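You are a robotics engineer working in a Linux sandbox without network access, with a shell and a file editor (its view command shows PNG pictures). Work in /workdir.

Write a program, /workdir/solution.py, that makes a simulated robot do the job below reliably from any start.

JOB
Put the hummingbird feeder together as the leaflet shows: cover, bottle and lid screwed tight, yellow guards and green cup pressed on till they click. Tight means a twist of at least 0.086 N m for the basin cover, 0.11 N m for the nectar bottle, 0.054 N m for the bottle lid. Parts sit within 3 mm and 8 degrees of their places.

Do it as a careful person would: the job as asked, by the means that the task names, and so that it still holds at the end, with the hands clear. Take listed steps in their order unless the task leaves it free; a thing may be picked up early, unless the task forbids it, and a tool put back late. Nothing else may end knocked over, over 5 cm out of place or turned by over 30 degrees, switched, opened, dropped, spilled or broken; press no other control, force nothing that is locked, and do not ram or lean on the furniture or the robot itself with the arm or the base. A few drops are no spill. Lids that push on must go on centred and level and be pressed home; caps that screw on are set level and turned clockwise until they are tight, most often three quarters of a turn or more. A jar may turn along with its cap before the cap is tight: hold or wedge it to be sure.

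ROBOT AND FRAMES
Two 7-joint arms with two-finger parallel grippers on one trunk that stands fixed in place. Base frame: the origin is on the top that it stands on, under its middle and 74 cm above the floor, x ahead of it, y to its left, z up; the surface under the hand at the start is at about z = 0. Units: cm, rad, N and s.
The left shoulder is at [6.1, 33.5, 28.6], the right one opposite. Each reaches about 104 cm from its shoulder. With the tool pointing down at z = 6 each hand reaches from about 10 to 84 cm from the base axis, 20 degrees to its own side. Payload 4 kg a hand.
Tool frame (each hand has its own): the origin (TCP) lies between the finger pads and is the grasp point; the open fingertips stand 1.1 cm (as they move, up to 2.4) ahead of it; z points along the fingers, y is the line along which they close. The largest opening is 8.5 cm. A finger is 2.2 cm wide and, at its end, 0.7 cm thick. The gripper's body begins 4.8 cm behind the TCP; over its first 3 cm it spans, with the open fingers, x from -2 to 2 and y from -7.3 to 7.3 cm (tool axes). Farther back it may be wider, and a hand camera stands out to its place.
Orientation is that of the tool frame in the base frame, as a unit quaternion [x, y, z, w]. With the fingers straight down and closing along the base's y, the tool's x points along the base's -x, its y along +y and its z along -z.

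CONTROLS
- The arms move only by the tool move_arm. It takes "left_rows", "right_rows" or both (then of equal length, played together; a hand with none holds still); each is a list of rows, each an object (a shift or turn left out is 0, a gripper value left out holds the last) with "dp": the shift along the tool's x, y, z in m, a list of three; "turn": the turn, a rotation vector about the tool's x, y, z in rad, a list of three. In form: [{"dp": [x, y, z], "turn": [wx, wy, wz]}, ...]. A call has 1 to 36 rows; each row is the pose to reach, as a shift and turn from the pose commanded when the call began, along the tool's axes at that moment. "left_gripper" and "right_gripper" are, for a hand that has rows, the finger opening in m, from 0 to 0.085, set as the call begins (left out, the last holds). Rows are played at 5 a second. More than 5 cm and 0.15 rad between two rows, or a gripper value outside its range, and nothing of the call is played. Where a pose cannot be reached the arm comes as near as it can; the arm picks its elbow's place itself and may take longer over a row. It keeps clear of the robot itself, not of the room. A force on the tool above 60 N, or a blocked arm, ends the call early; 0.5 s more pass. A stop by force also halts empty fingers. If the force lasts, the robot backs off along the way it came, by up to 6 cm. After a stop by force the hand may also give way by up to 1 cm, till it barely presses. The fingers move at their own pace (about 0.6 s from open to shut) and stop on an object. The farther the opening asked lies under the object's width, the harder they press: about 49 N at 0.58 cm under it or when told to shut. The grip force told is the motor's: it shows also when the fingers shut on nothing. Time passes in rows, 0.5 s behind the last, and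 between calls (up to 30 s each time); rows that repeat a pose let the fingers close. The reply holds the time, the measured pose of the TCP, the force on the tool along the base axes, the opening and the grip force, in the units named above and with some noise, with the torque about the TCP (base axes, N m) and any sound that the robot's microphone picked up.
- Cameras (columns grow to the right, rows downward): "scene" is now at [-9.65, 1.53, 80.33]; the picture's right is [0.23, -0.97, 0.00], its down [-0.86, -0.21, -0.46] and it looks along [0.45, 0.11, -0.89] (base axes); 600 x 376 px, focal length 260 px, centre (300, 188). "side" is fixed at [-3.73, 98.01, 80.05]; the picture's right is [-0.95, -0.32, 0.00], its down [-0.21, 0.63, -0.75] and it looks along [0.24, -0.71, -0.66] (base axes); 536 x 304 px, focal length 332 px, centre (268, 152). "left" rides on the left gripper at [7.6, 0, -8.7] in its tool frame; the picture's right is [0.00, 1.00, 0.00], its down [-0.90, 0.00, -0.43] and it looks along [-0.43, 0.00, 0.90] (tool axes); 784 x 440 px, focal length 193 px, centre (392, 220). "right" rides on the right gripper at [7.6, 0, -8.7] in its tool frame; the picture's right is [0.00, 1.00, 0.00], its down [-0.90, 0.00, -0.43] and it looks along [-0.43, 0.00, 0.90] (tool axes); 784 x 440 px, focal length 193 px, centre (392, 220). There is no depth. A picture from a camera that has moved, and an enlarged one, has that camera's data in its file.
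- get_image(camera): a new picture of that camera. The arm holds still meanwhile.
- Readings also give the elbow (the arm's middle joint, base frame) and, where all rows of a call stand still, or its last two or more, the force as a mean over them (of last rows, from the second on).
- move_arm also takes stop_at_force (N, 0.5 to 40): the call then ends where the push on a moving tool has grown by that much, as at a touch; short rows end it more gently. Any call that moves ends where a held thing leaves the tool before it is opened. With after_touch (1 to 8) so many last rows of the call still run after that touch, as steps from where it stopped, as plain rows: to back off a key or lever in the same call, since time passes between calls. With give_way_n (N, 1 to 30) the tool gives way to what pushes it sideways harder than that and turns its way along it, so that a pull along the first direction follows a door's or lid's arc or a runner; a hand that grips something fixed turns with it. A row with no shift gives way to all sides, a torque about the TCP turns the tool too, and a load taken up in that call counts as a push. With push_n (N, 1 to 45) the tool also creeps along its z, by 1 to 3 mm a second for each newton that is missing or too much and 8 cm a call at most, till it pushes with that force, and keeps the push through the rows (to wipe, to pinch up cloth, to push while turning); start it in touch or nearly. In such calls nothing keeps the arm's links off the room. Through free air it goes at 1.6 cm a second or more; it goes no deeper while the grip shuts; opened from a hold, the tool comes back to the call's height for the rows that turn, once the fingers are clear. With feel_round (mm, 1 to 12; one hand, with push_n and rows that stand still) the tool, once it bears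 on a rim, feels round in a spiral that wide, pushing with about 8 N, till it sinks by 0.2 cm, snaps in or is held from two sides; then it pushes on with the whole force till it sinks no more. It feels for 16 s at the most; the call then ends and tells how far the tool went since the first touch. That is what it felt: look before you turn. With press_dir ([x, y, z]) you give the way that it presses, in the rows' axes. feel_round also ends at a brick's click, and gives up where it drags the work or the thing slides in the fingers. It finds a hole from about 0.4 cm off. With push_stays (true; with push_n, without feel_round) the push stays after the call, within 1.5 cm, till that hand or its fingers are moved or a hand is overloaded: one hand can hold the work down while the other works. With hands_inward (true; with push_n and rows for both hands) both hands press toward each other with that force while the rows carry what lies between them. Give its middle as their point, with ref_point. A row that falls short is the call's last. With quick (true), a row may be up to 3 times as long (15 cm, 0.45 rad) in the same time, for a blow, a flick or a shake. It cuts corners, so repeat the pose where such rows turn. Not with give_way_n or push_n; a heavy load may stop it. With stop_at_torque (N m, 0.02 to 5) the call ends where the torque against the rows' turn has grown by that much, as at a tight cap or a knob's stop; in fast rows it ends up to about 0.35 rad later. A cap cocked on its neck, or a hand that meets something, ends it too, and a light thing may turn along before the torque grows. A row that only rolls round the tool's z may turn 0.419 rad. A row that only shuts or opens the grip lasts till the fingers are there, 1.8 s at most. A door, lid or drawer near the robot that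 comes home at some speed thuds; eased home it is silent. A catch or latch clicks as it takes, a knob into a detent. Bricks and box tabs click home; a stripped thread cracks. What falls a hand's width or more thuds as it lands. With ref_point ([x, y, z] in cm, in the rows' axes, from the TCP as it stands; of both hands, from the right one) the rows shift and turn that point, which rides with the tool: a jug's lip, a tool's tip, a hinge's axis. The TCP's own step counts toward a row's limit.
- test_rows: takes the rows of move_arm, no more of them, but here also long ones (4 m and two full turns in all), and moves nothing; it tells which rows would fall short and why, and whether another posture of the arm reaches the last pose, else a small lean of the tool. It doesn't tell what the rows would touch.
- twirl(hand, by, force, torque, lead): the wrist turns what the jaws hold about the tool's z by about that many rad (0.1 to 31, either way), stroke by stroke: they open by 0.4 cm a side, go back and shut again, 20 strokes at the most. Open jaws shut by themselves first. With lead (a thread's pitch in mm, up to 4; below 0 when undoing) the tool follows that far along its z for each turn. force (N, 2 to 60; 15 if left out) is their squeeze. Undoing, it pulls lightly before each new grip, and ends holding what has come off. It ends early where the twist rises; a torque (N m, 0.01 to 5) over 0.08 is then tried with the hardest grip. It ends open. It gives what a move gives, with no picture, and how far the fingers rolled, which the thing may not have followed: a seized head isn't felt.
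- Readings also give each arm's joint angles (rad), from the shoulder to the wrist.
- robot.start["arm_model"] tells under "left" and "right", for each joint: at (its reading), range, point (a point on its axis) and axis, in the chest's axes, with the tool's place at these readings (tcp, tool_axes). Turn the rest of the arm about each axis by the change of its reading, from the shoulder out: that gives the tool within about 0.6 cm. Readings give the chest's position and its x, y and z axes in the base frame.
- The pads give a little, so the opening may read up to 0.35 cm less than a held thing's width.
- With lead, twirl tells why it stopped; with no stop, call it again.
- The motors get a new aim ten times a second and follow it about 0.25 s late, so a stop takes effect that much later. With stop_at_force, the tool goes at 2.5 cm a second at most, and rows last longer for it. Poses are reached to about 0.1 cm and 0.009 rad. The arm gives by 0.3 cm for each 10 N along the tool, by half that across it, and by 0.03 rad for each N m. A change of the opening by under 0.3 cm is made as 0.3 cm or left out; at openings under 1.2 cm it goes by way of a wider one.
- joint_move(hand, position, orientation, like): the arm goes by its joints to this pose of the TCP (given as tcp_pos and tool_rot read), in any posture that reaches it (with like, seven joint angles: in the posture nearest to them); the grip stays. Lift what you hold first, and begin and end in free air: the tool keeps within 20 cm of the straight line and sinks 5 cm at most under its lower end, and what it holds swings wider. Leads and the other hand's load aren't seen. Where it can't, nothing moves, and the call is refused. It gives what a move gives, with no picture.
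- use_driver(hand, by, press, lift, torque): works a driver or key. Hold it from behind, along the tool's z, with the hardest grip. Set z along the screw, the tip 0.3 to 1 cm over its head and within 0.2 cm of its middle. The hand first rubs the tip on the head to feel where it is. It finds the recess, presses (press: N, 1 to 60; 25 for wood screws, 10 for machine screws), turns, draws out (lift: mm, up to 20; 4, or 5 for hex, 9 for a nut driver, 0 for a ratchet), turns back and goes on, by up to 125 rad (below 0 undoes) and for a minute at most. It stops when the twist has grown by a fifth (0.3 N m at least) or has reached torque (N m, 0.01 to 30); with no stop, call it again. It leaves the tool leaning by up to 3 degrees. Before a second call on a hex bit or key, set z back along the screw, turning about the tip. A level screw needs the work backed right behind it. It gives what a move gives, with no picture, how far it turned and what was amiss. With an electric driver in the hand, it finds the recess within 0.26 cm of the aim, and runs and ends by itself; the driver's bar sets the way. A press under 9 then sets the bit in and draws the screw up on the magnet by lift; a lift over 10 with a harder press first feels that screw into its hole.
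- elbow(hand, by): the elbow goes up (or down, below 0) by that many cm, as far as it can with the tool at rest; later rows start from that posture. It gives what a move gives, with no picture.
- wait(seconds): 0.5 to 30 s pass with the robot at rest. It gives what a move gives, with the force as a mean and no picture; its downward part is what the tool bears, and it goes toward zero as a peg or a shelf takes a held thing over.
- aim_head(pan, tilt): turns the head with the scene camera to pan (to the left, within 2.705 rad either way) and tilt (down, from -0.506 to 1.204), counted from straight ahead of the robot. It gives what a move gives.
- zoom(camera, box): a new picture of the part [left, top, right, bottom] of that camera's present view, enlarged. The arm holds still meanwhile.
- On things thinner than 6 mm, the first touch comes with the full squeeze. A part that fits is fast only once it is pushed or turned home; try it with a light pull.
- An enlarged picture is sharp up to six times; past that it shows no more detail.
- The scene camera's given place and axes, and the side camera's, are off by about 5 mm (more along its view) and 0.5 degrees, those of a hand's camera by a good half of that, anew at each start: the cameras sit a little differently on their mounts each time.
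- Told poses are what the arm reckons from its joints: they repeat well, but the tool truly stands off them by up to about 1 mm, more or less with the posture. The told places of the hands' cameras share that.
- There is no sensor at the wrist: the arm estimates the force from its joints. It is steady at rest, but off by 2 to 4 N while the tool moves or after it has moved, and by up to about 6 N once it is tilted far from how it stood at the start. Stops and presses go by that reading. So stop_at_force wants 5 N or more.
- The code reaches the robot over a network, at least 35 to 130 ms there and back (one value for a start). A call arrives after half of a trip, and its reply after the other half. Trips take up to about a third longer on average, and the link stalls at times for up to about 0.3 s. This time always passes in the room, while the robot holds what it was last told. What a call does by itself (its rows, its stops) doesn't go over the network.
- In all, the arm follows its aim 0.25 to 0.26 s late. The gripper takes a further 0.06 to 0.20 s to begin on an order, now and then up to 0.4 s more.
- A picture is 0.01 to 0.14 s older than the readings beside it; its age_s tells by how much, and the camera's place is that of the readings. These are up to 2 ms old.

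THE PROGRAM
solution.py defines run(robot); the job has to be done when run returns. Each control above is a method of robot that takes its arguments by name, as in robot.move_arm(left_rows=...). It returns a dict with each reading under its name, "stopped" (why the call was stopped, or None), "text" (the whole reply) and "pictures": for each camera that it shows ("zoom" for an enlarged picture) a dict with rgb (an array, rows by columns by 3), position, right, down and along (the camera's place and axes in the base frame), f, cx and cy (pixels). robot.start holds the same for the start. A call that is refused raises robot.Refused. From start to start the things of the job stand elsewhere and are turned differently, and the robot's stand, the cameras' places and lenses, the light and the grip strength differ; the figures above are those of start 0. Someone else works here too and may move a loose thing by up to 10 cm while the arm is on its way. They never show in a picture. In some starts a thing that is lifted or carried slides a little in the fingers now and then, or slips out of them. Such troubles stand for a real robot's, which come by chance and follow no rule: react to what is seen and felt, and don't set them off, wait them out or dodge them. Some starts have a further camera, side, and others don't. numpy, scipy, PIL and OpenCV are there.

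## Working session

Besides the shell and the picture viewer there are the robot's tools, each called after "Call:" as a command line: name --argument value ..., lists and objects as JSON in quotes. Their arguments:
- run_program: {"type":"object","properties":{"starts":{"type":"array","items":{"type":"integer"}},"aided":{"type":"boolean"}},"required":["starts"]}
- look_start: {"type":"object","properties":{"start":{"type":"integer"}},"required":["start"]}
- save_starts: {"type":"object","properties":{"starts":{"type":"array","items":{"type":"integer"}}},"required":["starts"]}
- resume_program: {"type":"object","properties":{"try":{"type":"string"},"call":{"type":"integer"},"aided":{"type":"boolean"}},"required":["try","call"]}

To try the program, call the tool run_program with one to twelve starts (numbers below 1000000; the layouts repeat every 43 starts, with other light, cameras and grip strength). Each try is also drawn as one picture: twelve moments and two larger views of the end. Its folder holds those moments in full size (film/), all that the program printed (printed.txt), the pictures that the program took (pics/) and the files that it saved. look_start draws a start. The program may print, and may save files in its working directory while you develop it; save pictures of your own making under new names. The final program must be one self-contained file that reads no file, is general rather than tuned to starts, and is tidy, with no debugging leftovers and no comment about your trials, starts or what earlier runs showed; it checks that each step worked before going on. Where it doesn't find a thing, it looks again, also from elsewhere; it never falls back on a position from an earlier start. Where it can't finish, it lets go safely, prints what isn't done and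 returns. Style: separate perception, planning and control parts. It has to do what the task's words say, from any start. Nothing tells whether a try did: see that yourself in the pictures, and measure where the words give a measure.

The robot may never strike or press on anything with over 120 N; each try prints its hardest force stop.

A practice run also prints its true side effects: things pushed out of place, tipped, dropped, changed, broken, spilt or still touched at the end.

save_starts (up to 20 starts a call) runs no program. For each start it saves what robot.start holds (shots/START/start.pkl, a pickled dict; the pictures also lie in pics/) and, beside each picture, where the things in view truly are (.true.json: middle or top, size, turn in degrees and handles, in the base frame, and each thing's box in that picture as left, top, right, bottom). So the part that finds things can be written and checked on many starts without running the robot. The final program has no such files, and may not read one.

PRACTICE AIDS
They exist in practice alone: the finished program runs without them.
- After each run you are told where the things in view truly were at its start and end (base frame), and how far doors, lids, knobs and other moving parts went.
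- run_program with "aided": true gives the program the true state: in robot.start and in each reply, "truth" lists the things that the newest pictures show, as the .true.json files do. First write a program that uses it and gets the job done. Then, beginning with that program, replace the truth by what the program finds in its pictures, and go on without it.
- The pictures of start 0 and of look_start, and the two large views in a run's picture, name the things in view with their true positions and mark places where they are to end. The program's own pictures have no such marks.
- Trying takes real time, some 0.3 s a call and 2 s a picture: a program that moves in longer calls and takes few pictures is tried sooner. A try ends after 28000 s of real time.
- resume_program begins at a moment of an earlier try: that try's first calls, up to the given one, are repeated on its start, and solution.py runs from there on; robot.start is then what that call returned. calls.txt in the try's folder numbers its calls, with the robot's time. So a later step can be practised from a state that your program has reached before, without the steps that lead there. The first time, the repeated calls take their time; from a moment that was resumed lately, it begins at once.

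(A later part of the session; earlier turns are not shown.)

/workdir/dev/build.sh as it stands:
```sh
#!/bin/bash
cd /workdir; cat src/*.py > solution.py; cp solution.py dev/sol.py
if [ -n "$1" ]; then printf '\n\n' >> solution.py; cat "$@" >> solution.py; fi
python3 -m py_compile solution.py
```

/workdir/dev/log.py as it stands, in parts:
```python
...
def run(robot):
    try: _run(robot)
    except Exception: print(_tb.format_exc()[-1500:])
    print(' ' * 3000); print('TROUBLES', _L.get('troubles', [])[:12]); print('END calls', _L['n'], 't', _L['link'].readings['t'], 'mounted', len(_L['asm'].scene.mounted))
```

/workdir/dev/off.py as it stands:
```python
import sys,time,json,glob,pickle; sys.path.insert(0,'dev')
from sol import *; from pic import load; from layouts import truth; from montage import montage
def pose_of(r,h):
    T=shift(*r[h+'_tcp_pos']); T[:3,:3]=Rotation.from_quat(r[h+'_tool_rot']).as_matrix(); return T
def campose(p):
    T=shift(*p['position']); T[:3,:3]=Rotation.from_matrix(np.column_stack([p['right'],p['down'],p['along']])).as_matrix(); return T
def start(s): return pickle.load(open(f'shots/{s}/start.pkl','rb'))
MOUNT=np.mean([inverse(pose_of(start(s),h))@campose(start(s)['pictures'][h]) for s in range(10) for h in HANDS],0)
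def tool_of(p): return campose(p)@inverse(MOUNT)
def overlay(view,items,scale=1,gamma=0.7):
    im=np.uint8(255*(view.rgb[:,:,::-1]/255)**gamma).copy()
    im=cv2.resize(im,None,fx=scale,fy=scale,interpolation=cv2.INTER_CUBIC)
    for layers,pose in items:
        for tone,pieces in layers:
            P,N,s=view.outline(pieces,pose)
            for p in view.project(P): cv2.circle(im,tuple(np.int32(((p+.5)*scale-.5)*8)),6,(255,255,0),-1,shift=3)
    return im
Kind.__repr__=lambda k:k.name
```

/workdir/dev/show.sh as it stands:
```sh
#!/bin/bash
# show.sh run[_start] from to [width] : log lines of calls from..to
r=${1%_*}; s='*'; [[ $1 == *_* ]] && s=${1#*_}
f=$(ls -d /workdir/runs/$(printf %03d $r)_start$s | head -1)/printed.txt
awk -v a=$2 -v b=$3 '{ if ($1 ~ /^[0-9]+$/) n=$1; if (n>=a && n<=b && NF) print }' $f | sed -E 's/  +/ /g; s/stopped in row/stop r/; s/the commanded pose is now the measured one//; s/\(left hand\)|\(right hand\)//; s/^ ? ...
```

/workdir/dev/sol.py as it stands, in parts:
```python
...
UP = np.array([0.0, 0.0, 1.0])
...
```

```bash
cd /workdir; dev/show.sh 53_34 270 300 170; echo ...; dev/show.sh 53_34 316 362 230
```

```text
270 < track_feeder True cover [40.71 51.8 ] z2.58 y23 t0.0 s7.13 TRUE [40.7,51.7] y113.0 t0 z[2.6,5.5] best 0.47 
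270 < fit_held guard [35.87 48.28] z6.87 y-73 t0.6 s1.00 TRUE [35.8,48.2] y-55.0 t1 z[6.9,8.3] in tool [-0.03 -0.01 2.69] was [-0.03 0. 2.69] rot [0. 0. 0.] 
270 < fit_held guard [35.87 48.28] z6.88 y-73 t0.6 s1.00 TRUE [35.8,48.2] y-55.0 t1 z[6.9,8.3] in tool [-0.02 -0.01 2.68] was [-0.03 0. 2.69] rot [0. 0. 0.] 
270 < line_up P([36.68 50.1 2.69] y47) 
270 > insert P([36.68 50.1 2.69] y47)
271 . l 1r [36.62,50.07,9.56] F [-1.5,1.8,-1.4] Tz 0.02 w 1.48 g 40.4 
272 . l 2r [36.72,50.08,8.53] F [-1.4,3.0,-0.3] Tz -0.05 w 1.48 g 40.4 
273 . l 5r [36.73,50.17,8.45] F [-1.2,2.6,-1.3] Tz -0.08 w 1.48 g 40.6 
274 . l 5r [36.68,50.09,8.44] F [-0.1,1.8,-1.5] Tz -0.07 w 1.48 g 40.2 
275 . l 6r {saf: 6} [36.76,50.1,7.42] F [-0.9,1.5,0.9] Tz -0.06 w 1.48 g 41.3 
276 . l 2r {gripper: 0.0233} [36.76,50.1,7.42] F [-1.0,1.7,-0.4] Tz -0.06 w 2.35 g 0.1 
277 . l 4r [36.7,50.08,11.95] F [-0.4,3.9,-1.3] Tz -0.11 w 2.35 g 0.1 
277 > inspect guard [36.73 50.08] z4.60 y-73 t0.0 s7.94 TRUE [36.7,50.0] y-55.0 t0 z[4.7,6.1]
278 < track_feeder False cover [40.71 51.8 ] z2.58 y23 t0.0 s7.13 TRUE [40.7,51.7] y113.0 t0 z[2.6,5.5] best 0.44 
278 < inspect None guard [36.66 50.09] z4.60 y-73 t0.0 s7.94 TRUE [36.7,50.0] y-55.0 t0 z[4.7,6.1] 
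278 > press_home
279 . l 3r {gripper: 0.0} [36.68,50.07,11.89] F [-0.8,3.9,-1.1] Tz -0.17 w 0.0 g 38.2 
280 . l 2r [36.65,50.12,9.17] F [-0.4,3.4,0.0] Tz 0.08 w 0.0 g 37.6 
281 . l 4r {saf: 6} [36.71,50.11,8.51] F [-2.2,2.2,1.3] Tz 0.04 w 0.0 g 37.1 
282 . l 5r {push_n: 12} [36.76,50.12,8.47] F [-4.6,1.1,11.4] Tz 0.06 w 0.0 g 36.5 
283 . l 5r {push_n: 18} [36.76,50.15,8.44] F [-5.3,1.1,18.3] Tz 0.05 w 0.0 g 37.1 
284 . l 5r {push_n: 24} [36.76,50.14,8.32] F [-5.4,1.5,22.9] Tz 0.05 w 0.0 g 36.8 heard: snap
285 . l 3r {push_n: 3} [36.74,50.14,8.37] F [-2.2,2.6,2.5] Tz 0.05 w 0.0 g 37.4 
286 . l 5r [36.58,50.07,11.81] F [-0.1,2.9,-1.2] Tz 0.06 w 0.0 g 38.0 
287 . l 3r {gripper: 0.0233} [36.58,50.05,11.79] F [-0.2,2.9,-1.6] Tz 0.02 w 2.27 g 0.0 
288 < track_feeder True cover [40.78 51.8 ] z2.58 y23 t0.0 s7.13 TRUE [40.8,51.8] y113.0 t0 z[2.6,5.5] best 0.56 
288 > mount bee guard
288 > fetch guard [35.44 7.46] z0.00 y0 t0.0 s7.89 TRUE [35.5,7.5] y19.0 t0 z[0.0,1.4]
288 < next_move Move(left c0.6 lean0 goal None) 
289 . l J [35.38,7.46,8.65] F [-0.4,1.6,-1.3] Tz 0.01 w 2.27 g 0.1 
289 > confirm guard [35.44 7.46] z0.00 y0 t0.0 s7.89 TRUE [35.5,7.5] y19.0 t0 z[0.0,1.4]
290 < update 
 block [40.3 1.95] z0.00 y59 t0.0 s6.87 TRUE [40.3,2.0] y-121.0 t0 z[0.0,1.3]
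 guard [35.48 7.44] z0.00 y0 t0.0 s7.89 TRUE [35.5,7.5] y19.0 t0 z[0.0,1.4] missing [] 
290 < next_move Move(left c0.1 lean0 goal None) 
290 > close_on guard [35.48 7.44] z0.00 y0 t0.0 s7.89 TRUE [35.5,7.5] y19.0 t0 z[0.0,1.4] P([0. 0. 2.69] y-45)
291 . l 1r [35.55,7.45,8.68] F [-0.1,2.2,-2.0] Tz -0.02 w 2.27 g 0.1 
292 . l 9r {saf: 12} [35.44,7.44,4.35] F [-0.2,2.5,-1.6] Tz 0.07 w 2.27 g 0.0 
293 . l 5r {saf: 10} [35.45,7.47,2.68] F [-0.7,4.0,0.7] Tz -0.08 w 2.27 g 0.0 
294 . l 6r {gripper: 0.0058} [35.45,7.46,2.69] F [-1.4,3.8,0.1] Tz -0.04 w 1.48 g 35.4 
295 . l 5r [35.54,7.52,8.66] F [-1.2,2.1,-1.5] Tz -0.05 w 1.48 g 36.6 
295 > line_up
296 . l J [38.1,57.03,12.59] F [0.6,1.7,-1.4] Tz -0.06 w 1.48 g 35.3 
297 . l J [38.08,57.04,9.51] F [-1.7,1.6,-2.3] Tz 0.02 w 1.48 g 35.7 
297 > sight_feeder
298 < track_feeder True cover [40.81 51.76] z2.58 y23 t0.0 s7.13 TRUE [40.8,51.8] y113.0 t0 z[2.6,5.5] best 0.61 
298 < fit_held guard [38.14 56.98] z6.83 y-5 t0.3 s0.91 TRUE [38.1,57.0] y14.0 t0 z[6.8,8.2] in tool [0.08 0. 2.68] was [0.03 0. 2.69] rot [ 0. 0.01 -0. ] 
298 < fit_held guard [38.22 56.89] z7.02 y-5 t0.3 s0.90 TRUE [38.1,57.0] y14.0 t0 z[6.8,8.2] in tool [0.21 0. 2.49] was [0.03 0. 2.69] rot [ 0. 0. -0.] 
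298 < line_up P([39.05 55.88 2.68] y-50) 
298 > insert P([39.05 55.88 2.68] y-50)
299 . l 1r [39.06,55.9,9.68] F [-1.8,2.0,-1.5] Tz -0.03 w 1.48 g 35.6 
300 . l 2r [39.01,55.85,8.39] F [-0.5,2.1,-0.1] Tz 0.04 w 1.48 g 35.4 
...
316 < update 
 guard [25.5 3.37] z0.00 y0 t0.0 s7.50 TRUE [25.5,3.4] y83.0 t0 z[0.0,1.4] missing [] 
316 < next_move Move(left c0.0 lean0 goal None) 
316 > close_on guard [25.5 3.37] z0.00 y0 t0.0 s7.50 TRUE [25.5,3.4] y83.0 t0 z[0.0,1.4] P([0. 0. 2.69] y-90)
317 . l 1r [25.53,3.37,8.69] F [0.8,3.0,-0.5] Tz -0.08 w 2.27 g 0.1 
318 . l 9r {saf: 12} [25.46,3.34,4.28] F [-1.2,2.3,-2.1] Tz -0.04 w 2.27 g 0.0 
319 . l 4r {saf: 10} [25.48,3.35,2.69] F [-1.0,2.6,-1.6] Tz 0.06 w 2.27 g 0.1 
320 . l 6r {gripper: 0.0058} [25.47,3.35,2.69] F [-1.3,2.5,-1.3] Tz 0.07 w 1.48 g 36.0 
321 . l 5r [25.49,3.43,8.73] F [-1.0,1.4,-1.8] Tz -0.06 w 1.45 g 34.3 
321 > line_up
322 . l J [46.31,53.64,9.55] F [-0.7,1.7,-0.9] Tz 0.08 w 1.15 g 41.5 
322 > sight_feeder
323 < track_feeder True cover [40.78 51.75] z2.58 y23 t0.0 s7.13 TRUE [40.8,51.8] y113.0 t0 z[2.6,5.5] best 0.72 
323 < fit_held guard [46.32 53.65] z6.86 y-84 t0.3 s0.00 TRUE [45.8,53.6] y-17.0 t12 z[11.2,13.0] in tool [-0.01 -0.01 2.69] was [-0.01 -0.01 2.69] rot [-0. 0. 0.] 
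323 < fit_held guard [46.32 53.65] z6.84 y-84 t0.3 s0.00 TRUE [45.8,53.6] y-17.0 t12 z[11.2,13.0] in tool [-0.01 -0.01 2.71] was [-0.01 -0.01 2.69] rot [-0. 0. 0.] 
323 !! TROUBLE sight_feeder the bee guard isnt where it was between the fingers
323 > put_away
323 > set_down P([56. 56. 0.] y0)
324 . l J [56.02,55.98,7.67] F [0.2,0.8,-2.3] Tz 0.02 w 1.15 g 41.4 
325 < fit_held guard [56.01 56. ] z4.98 y0 t0.2 s0.00 TRUE [56.0,55.5] y67.0 t12 z[9.3,11.1] in tool [-0.01 -0.01 2.69] was [-0.01 -0.01 2.69] rot [-0. 0. 0.] 
325 < fit_held guard [56.01 56. ] z4.92 y0 t0.2 s0.00 TRUE [56.0,55.5] y67.0 t12 z[9.3,11.1] in tool [-0.01 -0.01 2.75] was [-0.01 -0.01 2.69] rot [-0. 0. 0.] 
325 < update [] missing [] 
326 . l 1r [56.05,55.99,6.76] F [-2.0,1.6,-2.0] Tz 0.05 w 1.15 g 41.3 
327 . l 11r {saf: 8.0} [55.97,55.99,2.38] F [-1.1,2.3,-0.4] Tz -0.04 w 1.15 g 41.7 
328 . l 2r {gripper: 0.0233} [55.96,55.99,2.41] F [-1.2,2.0,0.0] Tz -0.04 w 2.35 g 0.1 
329 . l 6r [56.02,55.93,9.41] F [-1.1,1.6,-1.8] Tz -0.15 w 2.35 g 0.2 
329 > confirm guard [56. 56.] z0.00 y0 t0.0 s7.50 TRUE [55.5,54.9] y93.0 t90 z[-0.2,1.6]
330 < update 
 guard [55.46 54.91] z0.00 y0 t0.0 s7.50 TRUE [55.5,54.9] y93.0 t90 z[-0.2,1.6] missing [] 
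330 > mount bee guard
330 > fetch guard [55.46 54.91] z0.00 y0 t0.0 s7.50 TRUE [55.5,54.9] y93.0 t90 z[-0.2,1.6]
330 < next_move Move(left c0.0 lean0 goal None) 
331 . l 1r [55.51,54.95,8.7] F [-1.0,1.8,-1.5] Tz -0.14 w 2.35 g 0.1 
331 > confirm guard [55.46 54.91] z0.00 y0 t0.0 s7.50 TRUE [55.5,54.9] y93.0 t90 z[-0.2,1.6]
332 < update 
 guard [55.46 54.9 ] z0.00 y0 t0.0 s7.50 TRUE [55.5,54.9] y93.0 t90 z[-0.2,1.6] missing [] 
332 < next_move Move(left c0.0 lean0 goal None) 
332 > close_on guard [55.46 54.9 ] z0.00 y0 t0.0 s7.50 TRUE [55.5,54.9] y93.0 t90 z[-0.2,1.6] P([0. 0. 2.69] y-90)
333 . l 1r [55.37,54.86,8.72] F [-0.2,1.8,-2.4] Tz -0.08 w 2.35 g 0.1 
334 . l 9r {saf: 12} [55.52,54.89,4.25] F [-1.0,0.6,-0.4] Tz 0.07 w 2.35 g 0.0 
335 . l 4r {saf: 10} [55.44,54.87,2.69] F [0.4,2.7,-0.5] Tz 0.03 w 2.35 g 0.0 
336 . l 6r {gripper: 0.0058} [55.43,54.87,2.68] F [0.1,2.7,-0.3] Tz 0.01 w 1.4 g 38.9 
337 . l 6r [55.54,54.94,8.75] F [-1.0,1.4,-1.8] Tz 0.04 w 1.4 g 37.5 
337 > line_up
338 . l J [45.96,54.41,9.58] F [0.6,1.5,-1.9] Tz 0.02 w 1.4 g 38.2 
338 > sight_feeder
339 < track_feeder True cover [40.77 51.73] z2.58 y23 t0.0 s7.13 TRUE [40.8,51.8] y113.0 t0 z[2.6,5.5] best 0.72 
339 < fit_held guard [46.21 54.62] z6.91 y-49 t0.5 s0.78 TRUE [45.9,54.4] y42.0 t91 z[6.7,8.6] in tool [-0.32 0. 2.67] was [-0.03 0.01 2.68] rot [ 0. -0. -0.] 
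339 < fit_held guard [46.02 54.46] z7.31 y-49 t0.5 s0.75 TRUE [45.9,54.4] y42.0 t91 z[6.7,8.6] in tool [-0.08 0. 2.27] was [-0.03 0.01 2.68] rot [ 0. 0. -0.] 
339 < line_up P([44.58 53.23 2.67] y-140) 
339 > insert P([44.58 53.23 2.67] y-140)
340 . l 1r [44.53,53.25,9.55] F [0.4,2.8,-1.7] Tz 0.03 w 1.4 g 38.0 
341 . l 2r [44.6,53.26,8.42] F [0.3,2.8,-0.8] Tz 0.02 w 1.4 g 38.2 
342 . l 6r {saf: 6} [44.68,53.22,8.05] F [-0.3,2.3,-0.5] Tz 0.04 w 1.4 g 38.8 stop r 6 : the force on the tool changed by as much as was asked; the commanded pose now lies on the rows line,as far along as the tool got
343 . l 4r {saf: 6} [44.66,53.22,8.05] F [-0.6,2.0,0.2] Tz 0.06 w 1.4 g 38.1 stop r 3 : the force on the tool changed by as much as was asked; the commanded pose now lies on the rows line,as far along as the tool got
344 . l 4r {push_n: 9,feel_round: 2} [44.73,53.24,8.03] F [2.9,3.1,6.1] Tz -0.01 w 1.4 g 38.4 the left tool went since the first touch: [-0.03,-0.02,0.0]
345 . l 3r {push_n: 3} [44.72,53.24,8.04] F [2.9,2.2,2.9] Tz 0.0 w 1.4 g 38.4 
346 . l 3r [44.3,53.15,9.28] F [-0.7,2.6,-0.3] Tz -0.08 w 1.4 g 38.1 
346 > line_up
347 . l 1r [45.68,54.2,9.52] F [-0.7,1.3,-1.0] Tz -0.01 w 1.4 g 38.2 
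347 > sight_feeder
348 < track_feeder True cover [40.86 51.76] z2.58 y24 t0.0 s7.13 TRUE [40.9,51.8] y114.0 t0 z[2.6,5.5] best 0.75 
348 < fit_held guard [45.94 54.4 ] z6.85 y-49 t0.2 s0.52 TRUE [45.7,54.2] y41.0 t90 z[6.7,8.5] in tool [-0.33 0. 2.67] was [-0.32 0. 2.67] rot [ 0. 0. -0.] 
348 < fit_held guard [45.93 54.4 ] z6.85 y-49 t0.2 s0.45 TRUE [45.7,54.2] y41.0 t90 z[6.7,8.5] in tool [-0.32 0. 2.67] was [-0.32 0. 2.67] rot [ 0. 0. -0.] 
348 < line_up P([44.62 53.35 2.67] y-140) 
348 > insert P([44.62 53.35 2.67] y-140)
349 . l 1r [44.69,53.39,9.61] F [-0.6,2.3,-1.6] Tz -0.01 w 1.4 g 37.9 
350 . l 2r [44.6,53.35,8.4] F [-0.1,2.0,-0.1] Tz -0.08 w 1.4 g 38.2 
351 . l 6r {saf: 6} [44.62,53.35,8.05] F [-0.9,2.1,1.1] Tz -0.08 w 1.4 g 38.7 stop r 6 : the force on the tool changed by as much as was asked; the commanded pose now lies on the rows line,as far along as the tool got
352 . l 4r {saf: 6} [44.65,53.36,8.06] F [0.3,2.9,0.2] Tz -0.15 w 1.4 g 38.3 stop r 4 : the force on the tool changed by as much as was asked; the commanded pose now lies on the rows line,as far along as the tool got
353 . l 4r {push_n: 9,feel_round: 2} [44.6,52.87,6.89] F [-1.2,2.2,-0.5] Tz 0.01 w 1.4 g 38.2 the left tool went since the first touch: [-0.12,-0.53,-1.13] | stop r 4 : it sank and bears again,or is held from two sides; the comman
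354 . l 3r {push_n: 3} [44.62,52.87,6.87] F [-2.2,1.6,4.3] Tz 0.03 w 1.4 g 38.2 
355 . l 2r {gripper: 0.0233} [44.61,52.87,6.85] F [-1.1,2.0,-2.1] Tz -0.05 w 2.33 g 0.0 
356 . l 4r [44.6,52.8,11.12] F [-0.7,2.4,-2.0] Tz -0.1 w 2.33 g 0.0 
356 > inspect guard [44.86 53.12] z4.60 y-50 t0.0 s7.50 TRUE [44.5,52.9] y42.0 t89 z[3.6,5.5]
357 < track_feeder True cover [41.22 51.78] z2.58 y27 t0.0 s7.13 TRUE [41.3,51.8] y117.0 t0 z[2.6,5.5] best 0.70 
357 !! TROUBLE inspect the bee guard doesnt sit in its place
357 > mount bee guard
357 > search
358 . l J [42.65,32.87,76.06] F [1.0,1.8,-1.1] Tz -0.29 w 2.33 g 0.1 
```

```bash
cd /workdir
for d in runs/04[3-9]* runs/05*; do n=$(grep -c "> close_on" $d/printed.txt 2>/dev/null); echo "$d grasps $n: $(grep -E "TROUBLE .*(slipped|between the fingers|tipped)|left the tool" $d/printed.txt | sed -E 's/  +/ /g' | cut -c1-120 | tr '\n' ';')"; done
```

```text
runs/043_start0 grasps 0: 
runs/044_start0 grasps 3:  66 82.0 !! TROUBLE sight_feeder the perch ring doesn't show between the fingers; 69 83.3 !! TROUBLE sight_feeder the perch ring doesn't show between the fingers; 86 108.1 . l J [40.78, 18.51, 8.16] F [0.1, -0.9, 0.9] Tz 0.07 w 0.0 g 39.2 q3,7 -0.002 1.693 stopped (left hand): the ; 87 108.1 !! TROUBLE lose the perch ring slipped out of the fingers;
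runs/045_start0 grasps 8:  91 181.4 !! TROUBLE sight_feeder the port flower doesn't show between the fingers; 117 230.3 !! TROUBLE sight_feeder the port flower doesn't show between the fingers; 154 292.9 !! TROUBLE sight_feeder the port flower doesn't show between the fingers; 156 294.0 !! TROUBLE sight_feeder the port flower doesn't show between the fingers; 172 316.1 !! TROUBLE sight_feeder the port flower doesn't show between the fingers; 174 317.1 !! TROUBLE sight_feeder the port flower doesn't show between the fingers; 190 338.2 !! TROUBLE sight_feeder the port flower doesn't show between the fingers; 192 339.2 !! TROUBLE sight_feeder the port flower doesn't show between the fingers;
runs/046_start0 grasps 9: 
runs/047_start0 grasps 15:  77 133.5 . l J [29.08, 4.21, 11.36] F [-0.8, -0.7, 1.3] Tz -0.07 w 1.84 g 0.1 q3,7 -0.056 0.22 heard: thud | stopped (l; 79 134.9 !! TROUBLE lose the port flower slipped out of the fingers; 149 257.0 . l J [34.93, -13.29, 9.11] F [-1.0, -0.9, 1.6] Tz 0.05 w 1.84 g 0.1 q3,7 0.009 -0.944 stopped (left hand): t; 151 258.4 !! TROUBLE lose the port flower slipped out of the fingers; 160 273.7 !! TROUBLE sight_feeder the port flower doesn't show between the fingers;
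runs/048_start0 grasps 1: 
runs/049_start0 grasps 7: 
runs/050_start1 grasps 0: 
runs/050_start22 grasps 16:  123 224.7 . r J [22.42, 13.26, 9.42] F [-1.0, -0.4, 1.2] Tz -0.12 w 1.55 g 0.1 q3,7 0.01 -1.562 stopped (right hand): t; 125 226.2 !! TROUBLE lose the port flower slipped out of the fingers;
runs/050_start3 grasps 3: 
runs/050_start34 grasps 6:  85 139.7 . l J [34.74, 32.5, 8.72] F [-1.4, 1.4, -1.9] Tz -0.05 w 1.55 g 0.1 q3,7 -0.028 1.597 stopped (left hand): the; 87 141.1 !! TROUBLE lose the port flower slipped out of the fingers;
runs/050_start5 grasps 0: 
runs/050_start8 grasps 11: 
runs/051_start44 grasps 0: 
runs/051_start48 grasps 0: 
runs/052_start1 grasps 0: 
runs/052_start22 grasps 0: 
runs/052_start3 grasps 15: 
runs/052_start34 grasps 13: 
runs/052_start5 grasps 16: 
runs/052_start8 grasps 0: 
runs/053_start34 grasps 4:  323 724.6 !! TROUBLE sight_feeder the bee guard isn't where it was between the fingers;
```

```bash
cd /workdir && python3 dev/replay.py 53_34 3 0.62 270 278 323 325 330 339 >/dev/null; cat runs/053_start34/calls.txt | sed -n '60,66p' | cut -c1-250
```

```text
60 83.3 s joint_move
61 83.6 s get_image
62 84.1 s get_image
63 84.5 s zoom
64 86.0 s zoom
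65 86.4 s zoom
66 86.9 s zoom
```

View /workdir/view/m.png

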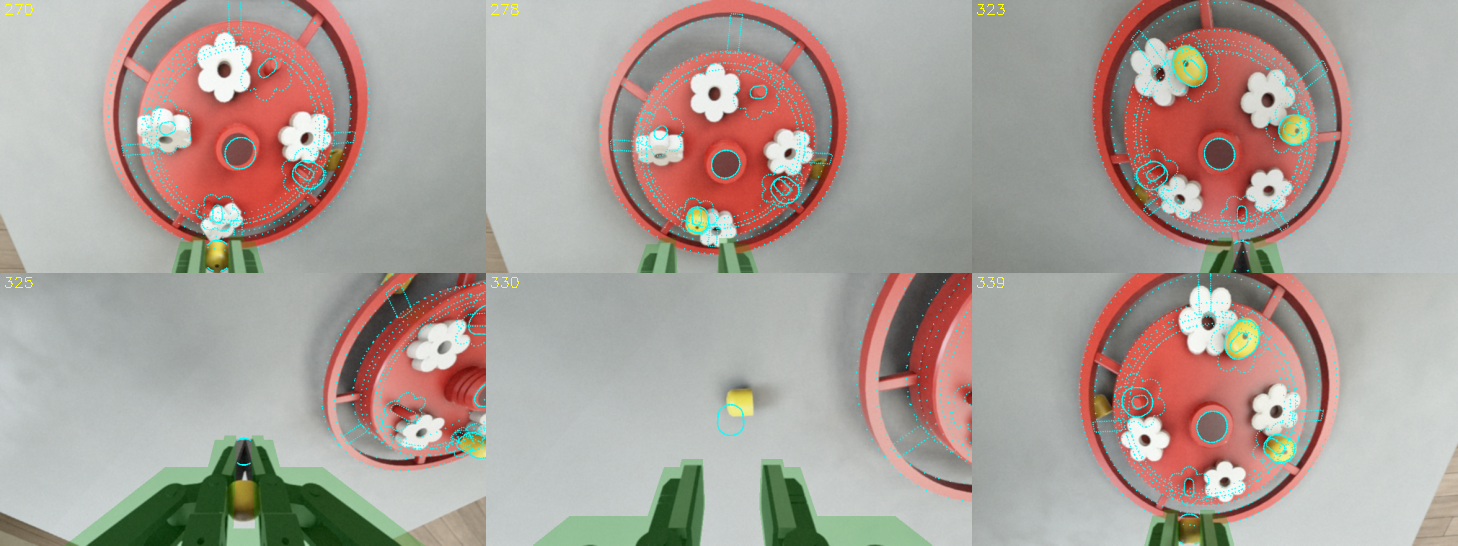

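```bash
cd /workdir && sed -i "s/print(' ' \* 3000); print('TROUBLES'/print(' ' * 1500); print('TROUBLES'/" dev/log.py && dev/build.sh dev/log.py && echo ok
```

```text
ok
```

Call:
run_program --starts '[1,3,5,34]' --aided true

```text
start 1: the program ran to its end; ended at 950 s after 515 calls; force stops 0; side effects: none; picture: runs/054_start1/film.png
truly, at the start (base frame, cm): feeder basin middle [18.5, 26.9, 1.7], turned -90.0 degrees; perch ring middle [30.0, 46.5, 0.5], turned 177.0 degrees; port flower middle [15.8, -11.4, 0.4], turned 163.0 degrees; port flower middle [34.7, 31.3, 0.4], turned 170.0 degrees; port flower middle [29.4, 20.1, 0.4], turned -73.0 degrees; port flower middle [35.6, 20.8, 0.4], turned -107.0 degrees; seal ring middle [43.1, 15.9, 1.5], turned -85.0 degrees; basin cover middle [20.5, 72.0, 1.5], turned 7.0 degrees; bee guard middle [17.0, 15.7, 0.7], turned -97.0 degrees; bee guard middle [34.7, -24.5, 0.7], turned -31.0 degrees; bee guard middle [34.1, 15.0, 0.7], turned 42.0 degrees; bee guard middle [35.5, -15.6, 0.7], turned 68.0 degrees; nectar bottle middle [25.9, -15.4, 2.6], turned 157.0 degrees; bottle lid middle [31.4, 0.6, 1.2], turned -135.0 degrees; ant moat middle [52.3, -3.9, 2.4], turned -120.0 degrees; leaflet middle [55.2, 50.6, 13.3], turned -98.0 degrees
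truly, at the end (base frame, cm): perch ring middle [49.6, -18.6, 2.1], turned 20.0 degrees; port flower middle [45.8, -20.8, 4.2], turned 73.0 degrees; port flower middle [53.4, -16.6, 4.2], turned -73.0 degrees; port flower middle [51.7, -22.5, 4.2], turned -2.0 degrees; port flower middle [47.5, -14.9, 4.2], turned -163.0 degrees; seal ring middle [43.1, 15.9, 1.5], turned -85.0 degrees; basin cover middle [49.6, -18.7, 4.0], turned -61.0 degrees; bee guard middle [45.7, -20.8, 5.3], turned -10.0 degrees; bee guard middle [57.9, -31.7, 0.7], turned 105.0 degrees; nectar bottle middle [25.9, -15.4, 2.6], turned 157.0 degrees; bottle lid middle [31.4, 0.6, 1.2], turned -135.0 degrees; ant moat middle [52.3, -3.9, 2.4], turned -120.0 degrees
12 
 512  942.4      . r 6r  [57.97, -31.66, 9.54] F [0.0, 0.0, 0.2] Tz -0.02 w 2.31 g 0.1 q3,7 -0.026 1.805 
 512  942.4    > confirm guard [ 58. -32.] z0.00 y60 t0.0 s1.76 TRUE [57.9, -31.7] y105.0 t90 z[-0.2, 1.6]
 513  942.4     < update 
        guard [ 58.   -31.72] z0.00 y60 t0.0 s1.76 TRUE [57.9, -31.7] y105.0 t90 z[-0.2, 1.6] missing [] 
 514  943.8    . r J  [58.02, -31.82, 16.6] F [0.0, -0.9, -1.0] Tz 0.0 w 2.31 g 0.0 q3,7 -0.038 1.805 
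 515  949.7    . r J  [32.73, -7.87, 76.12] F [0.9, 2.2, 0.1] Tz -0.22 w 2.31 g 0.0 q3,7 -0.063 -0.005 
                                                                                                                                                                                                                                                                                                                                                                                                                                                                                                                                                                                                                                                                                                                                                                                                                                                                                                                                                                                                                                                                                                                                                                                                                                                                                                                                                                                                                                                                                                                                                            
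TROUBLES ['274 the bee guard slipped out of the fingers', "352 the bee guard doesn't find its way onto the feeder", "369 the bee guard isn't where it was between the fingers", "404 the bee guard doesn't find its way onto the feeder", "432 the bee guard isn't where it was between the fingers", "467 the bee guard doesn't find its way onto the feeder", "505 the bee guard doesn't find its way onto the feeder"]
END calls 515 t 949.7 mounted 10

start 3: the program ran to its end; ended at 773 s after 494 calls; force stops 0; side effects: none; picture: runs/054_start3/film.png
truly, at the start (base frame, cm): feeder basin middle [51.8, 1.4, 1.7], turned 178.0 degrees; perch ring middle [76.6, 10.1, 0.5], turned -103.0 degrees; port flower middle [42.8, 11.5, 0.4], turned 3.0 degrees; port flower middle [31.6, -7.6, 0.4], turned 50.0 degrees; port flower middle [14.2, -23.3, 0.4], turned 161.0 degrees; port flower middle [26.8, 21.2, 0.4], turned -142.0 degrees; seal ring middle [40.1, -6.9, 1.5], turned -173.0 degrees; basin cover middle [95.7, -7.9, 1.5], turned -94.0 degrees; bee guard middle [37.6, 17.3, 0.7], turned -78.0 degrees; bee guard middle [50.1, 15.8, 0.7], turned -171.0 degrees; bee guard middle [60.6, 7.9, 0.7], turned 77.0 degrees; nectar bottle middle [11.7, 3.4, 2.6], turned 50.0 degrees; bottle lid middle [63.8, -15.9, 1.2], turned -166.0 degrees; ant moat middle [36.5, 1.7, 2.4], turned -144.0 degrees; drying block middle [40.1, -6.9, 0.7], turned -173.0 degrees; leaflet middle [73.5, -32.1, 13.3], turned 179.0 degrees
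truly, at the end (base frame, cm): feeder basin middle [52.7, 1.2, 1.7], turned 96.0 degrees; perch ring middle [52.7, 1.2, 2.1], turned 129.0 degrees; port flower middle [51.5, 5.4, 4.2], turned -31.0 degrees; port flower middle [48.5, 0.0, 4.2], turned 60.0 degrees; port flower middle [53.9, -3.0, 4.2], turned 124.0 degrees; port flower middle [56.9, 2.4, 4.2], turned 15.0 degrees; seal ring middle [52.6, 1.2, 4.0], turned 150.0 degrees; basin cover middle [52.7, 1.2, 4.0], turned -164.0 degrees; bee guard middle [51.5, 5.4, 5.3], turned -122.0 degrees; bee guard middle [56.9, 2.4, 5.3], turned 147.0 degrees; bee guard middle [53.9, -3.1, 5.3], turned -7.0 degrees; bee guard middle [48.4, 0.0, 5.3], turned -9.0 degrees; nectar bottle middle [52.7, 1.2, 10.4], turned 3.0 degrees; bottle lid middle [52.7, 1.2, 17.0], turned -172.0 degrees; ant moat middle [52.7, 1.2, 20.5], turned 110.0 degrees
p_at_force': 6} [52.62, 1.03, 23.21] F [-0.9, 1.1, 3.0] Tz 0.26 w 3.97 g 0.0 q3,7 0.023 -1.672 
 488  761.3     . r 5r {'push_n': 12} [52.66, 1.06, 23.17] F [-2.1, 0.4, 11.8] Tz 0.25 w 4.0 g 1.1 q3,7 0.023 -1.67 
 489  763.4     . r 5r {'push_n': 18} [52.57, 1.0, 23.12] F [-5.0, -3.4, 17.2] Tz 0.2 w 3.55 g 3.0 q3,7 0.023 -1.67 heard: snap
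 490  764.5     . r 3r {'push_n': 3} [52.64, 1.07, 23.11] F [-0.9, 0.1, 4.2] Tz 0.24 w 3.87 g 0.0 q3,7 0.023 -1.669 
 491  766.1     . r 5r  [52.61, 1.0, 26.41] F [0.7, 0.5, 0.0] Tz 0.23 w 3.87 g 0.0 q3,7 0.026 -1.669 
 492  767.6     . r 3r {'gripper': 0.0637} [52.59, 0.98, 26.3] F [0.5, 1.0, -0.5] Tz 0.23 w 6.4 g 0.2 q3,7 0.026 -1.669 
 493  767.6   < track_feeder True cover [52.69  1.05] z2.58 y-11 t0.0 s1.80 TRUE [52.7, 1.2] y-164.0 t0 z[2.6, 5.5] best 0.83 
 494  773.3    . r J  [32.74, -7.94, 76.17] F [0.4, -0.7, 0.3] Tz 0.09 w 6.4 g 0.1 q3,7 -0.072 -0.005 
                                                                                                                                                                                                                                                                                                                                                                                                                                                                                                                                                                                                                                                                                                                                                                                                                                                                                                                                                                                                                                                                                                                                                                                                                                                                                                                                                                                                                                                                                                                                                            
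TROUBLES ['316 the nectar bottle is not where it was']
END calls 494 t 773.3 mounted 15

start 5: the program ran to its end; ended at 730 s after 663 calls; force stops 0; side effects: none; picture: runs/054_start5/film.png
truly, at the start (base frame, cm): feeder basin middle [34.4, 21.0, 1.7], turned 149.0 degrees; perch ring middle [36.4, 45.2, 0.5], turned 117.0 degrees; port flower middle [28.0, -0.4, 0.4], turned -55.0 degrees; port flower middle [19.2, -23.6, 0.4], turned 61.0 degrees; port flower middle [30.9, 6.3, 0.4], turned -83.0 degrees; port flower middle [18.6, -0.4, 0.4], turned -172.0 degrees; seal ring middle [39.6, 2.4, 1.5], turned -95.0 degrees; basin cover middle [32.9, 67.2, 1.5], turned 29.0 degrees; bee guard middle [13.7, 30.2, 0.7], turned 51.0 degrees; bee guard middle [13.3, -2.6, 0.7], turned 31.0 degrees; bee guard middle [24.1, 7.0, 0.7], turned 103.0 degrees; bee guard middle [37.7, -28.5, 0.7], turned 166.0 degrees; nectar bottle middle [47.1, -13.6, 2.6], turned 22.0 degrees; bottle lid middle [17.2, 17.9, 1.2], turned -62.0 degrees; ant moat middle [7.0, -8.8, 2.4], turned -146.0 degrees; drying block middle [39.6, 2.4, 0.7], turned -95.0 degrees
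truly, at the end (base frame, cm): feeder basin middle [34.4, 21.0, 1.7], turned 149.0 degrees; perch ring middle [34.4, 21.1, 2.1], turned 109.0 degrees; port flower middle [28.0, -0.4, 0.4], turned -55.0 degrees; port flower middle [19.2, -23.6, 0.4], turned 61.0 degrees; port flower middle [30.9, 6.3, 0.4], turned -83.0 degrees; port flower middle [18.6, -0.4, 0.4], turned -172.0 degrees; seal ring middle [39.6, 2.4, 1.5], turned -95.0 degrees; basin cover middle [32.9, 67.2, 1.5], turned 29.0 degrees; bee guard middle [13.7, 30.2, 0.7], turned 51.0 degrees; bee guard middle [13.3, -2.6, 0.7], turned 31.0 degrees; bee guard middle [24.1, 7.0, 0.7], turned 103.0 degrees; nectar bottle middle [47.1, -13.6, 2.6], turned 22.0 degrees; bottle lid middle [17.2, 17.9, 1.2], turned -62.0 degrees; ant moat middle [7.0, -8.8, 2.4], turned -146.0 degrees
31.98] F [0.2, 1.5, -0.6] Tz -0.01 w 8.52 g 0.0 q3,7 -0.049 -0.007 
 662  717.4    < survey None cove[33. 67.]1.2 lid[17. 18.]3.4 bott[ 47. -13.]2.6 moat[ 8. -9.]2.4 bloc[40.  3.]2.7 ring[41.  3.]2.3 flow[20. -0.]3.4 flow[ 19. -23.]3.4 flow[28.  0.]2.9 flow[31.  7.]2.8 guar[ 37. -28.]3.4 guar[24.  7.]3.4 guar[13. -2.]3.0 guar[15. 31.]2.9 missing ['perch ring'] (8.0s cpu)
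 662  717.4   !! TROUBLE mount the perch ring is nowhere to be seen
Not done: perch ring, basin cover, port flower, bee guard, seal ring, nectar bottle, bottle lid, ant moat; the perch ring is nowhere to be seen.
 663  730.4    . r J  [32.81, -7.94, 76.1] F [-0.2, -0.6, -0.6] Tz -0.18 w 8.52 g 0.0 q3,7 0.133 0.005 
                                                                                                                                                                                                                                                                                                                                                                                                                                                                                                                                                                                                                                                                                                                                                                                                                                                                                                                                                                                                                                                                                                                                                                                                                                                                                                                                                                                                                                                                                                                                                            
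TROUBLES ["47 the perch ring doesn't sit in its place", '170 the perch ring is nowhere to be seen', '293 the perch ring is nowhere to be seen', '416 the perch ring is nowhere to be seen', '539 the perch ring is nowhere to be seen', '662 the perch ring is nowhere to be seen']
END calls 663 t 730.4 mounted 1

start 34: the program ran to its end; ended at 509 s after 267 calls; force stops 0; side effects: none; picture: runs/054_start34/film.png
truly, at the start (base frame, cm): feeder basin middle [40.6, 51.3, 1.7], turned -106.0 degrees; perch ring middle [55.7, 30.6, 0.5], turned -63.0 degrees; port flower middle [33.6, 15.1, 0.4], turned -101.0 degrees; port flower middle [33.0, 27.5, 0.4], turned -64.0 degrees; port flower middle [0.5, -9.8, 0.4], turned -176.0 degrees; port flower middle [31.5, 2.4, 0.4], turned 65.0 degrees; seal ring middle [40.3, 2.0, 1.5], turned -121.0 degrees; basin cover middle [65.7, 58.2, 1.5], turned 110.0 degrees; bee guard middle [25.5, 3.4, 0.7], turned 83.0 degrees; bee guard middle [48.9, 8.0, 0.7], turned 19.0 degrees; bee guard middle [38.6, 11.5, 0.7], turned 59.0 degrees; bee guard middle [35.5, 7.5, 0.7], turned 19.0 degrees; nectar bottle middle [5.3, 12.7, 2.6], turned -144.0 degrees; bottle lid middle [45.7, 14.0, 1.2], turned -42.0 degrees; ant moat middle [20.9, -3.0, 2.4], turned 132.0 degrees; drying block middle [40.3, 2.0, 0.7], turned -121.0 degrees
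truly, at the end (base frame, cm): 
0.01 1.58 
 264  503.6      . l 6r  [38.03, 65.93, 9.59] F [0.5, 2.7, -3.4] Tz 0.04 w 2.33 g 0.0 q3,7 -0.019 1.578 
 264  503.6    > confirm guard [38. 66.] z0.00 y0 t0.0 s0.85 
 265  503.6     < update [] missing ['bee guard'] 
 266  503.6     < update 
        guard [34.22 67.13] z0.00 y0 t0.0 s0.75  missing [] 
 266  503.6     !! TROUBLE confirm the bee guard is not where it was
Not done: bee guard, seal ring, nectar bottle, bottle lid, ant moat; the bee guard is not where it was.
 267  509.2    . l J  [42.71, 32.84, 76.11] F [0.7, 1.9, -1.2] Tz -0.35 w 2.33 g 0.1 q3,7 -0.044 -0.003 
                                                                                                                                                                                                                                                                                                                                                                                                                                                                                                                                                                                                                                                                                                                                                                                                                                                                                                                                                                                                                                                                                                                                                                                                                                                                                                                                                                                                                                                                                                                                                            
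TROUBLES ['114 the port flower slipped out of the fingers', "182 the bee guard isn't where it was between the fingers", '185 the bee guard slipped out of the fingers', '195 the bee guard slipped out of the fingers', "221 the bee guard doesn't find its way onto the feeder", "257 the bee guard doesn't find its way onto the feeder", '266 the bee guard is not where it was']
END calls 267 t 509.2 mounted 7
```

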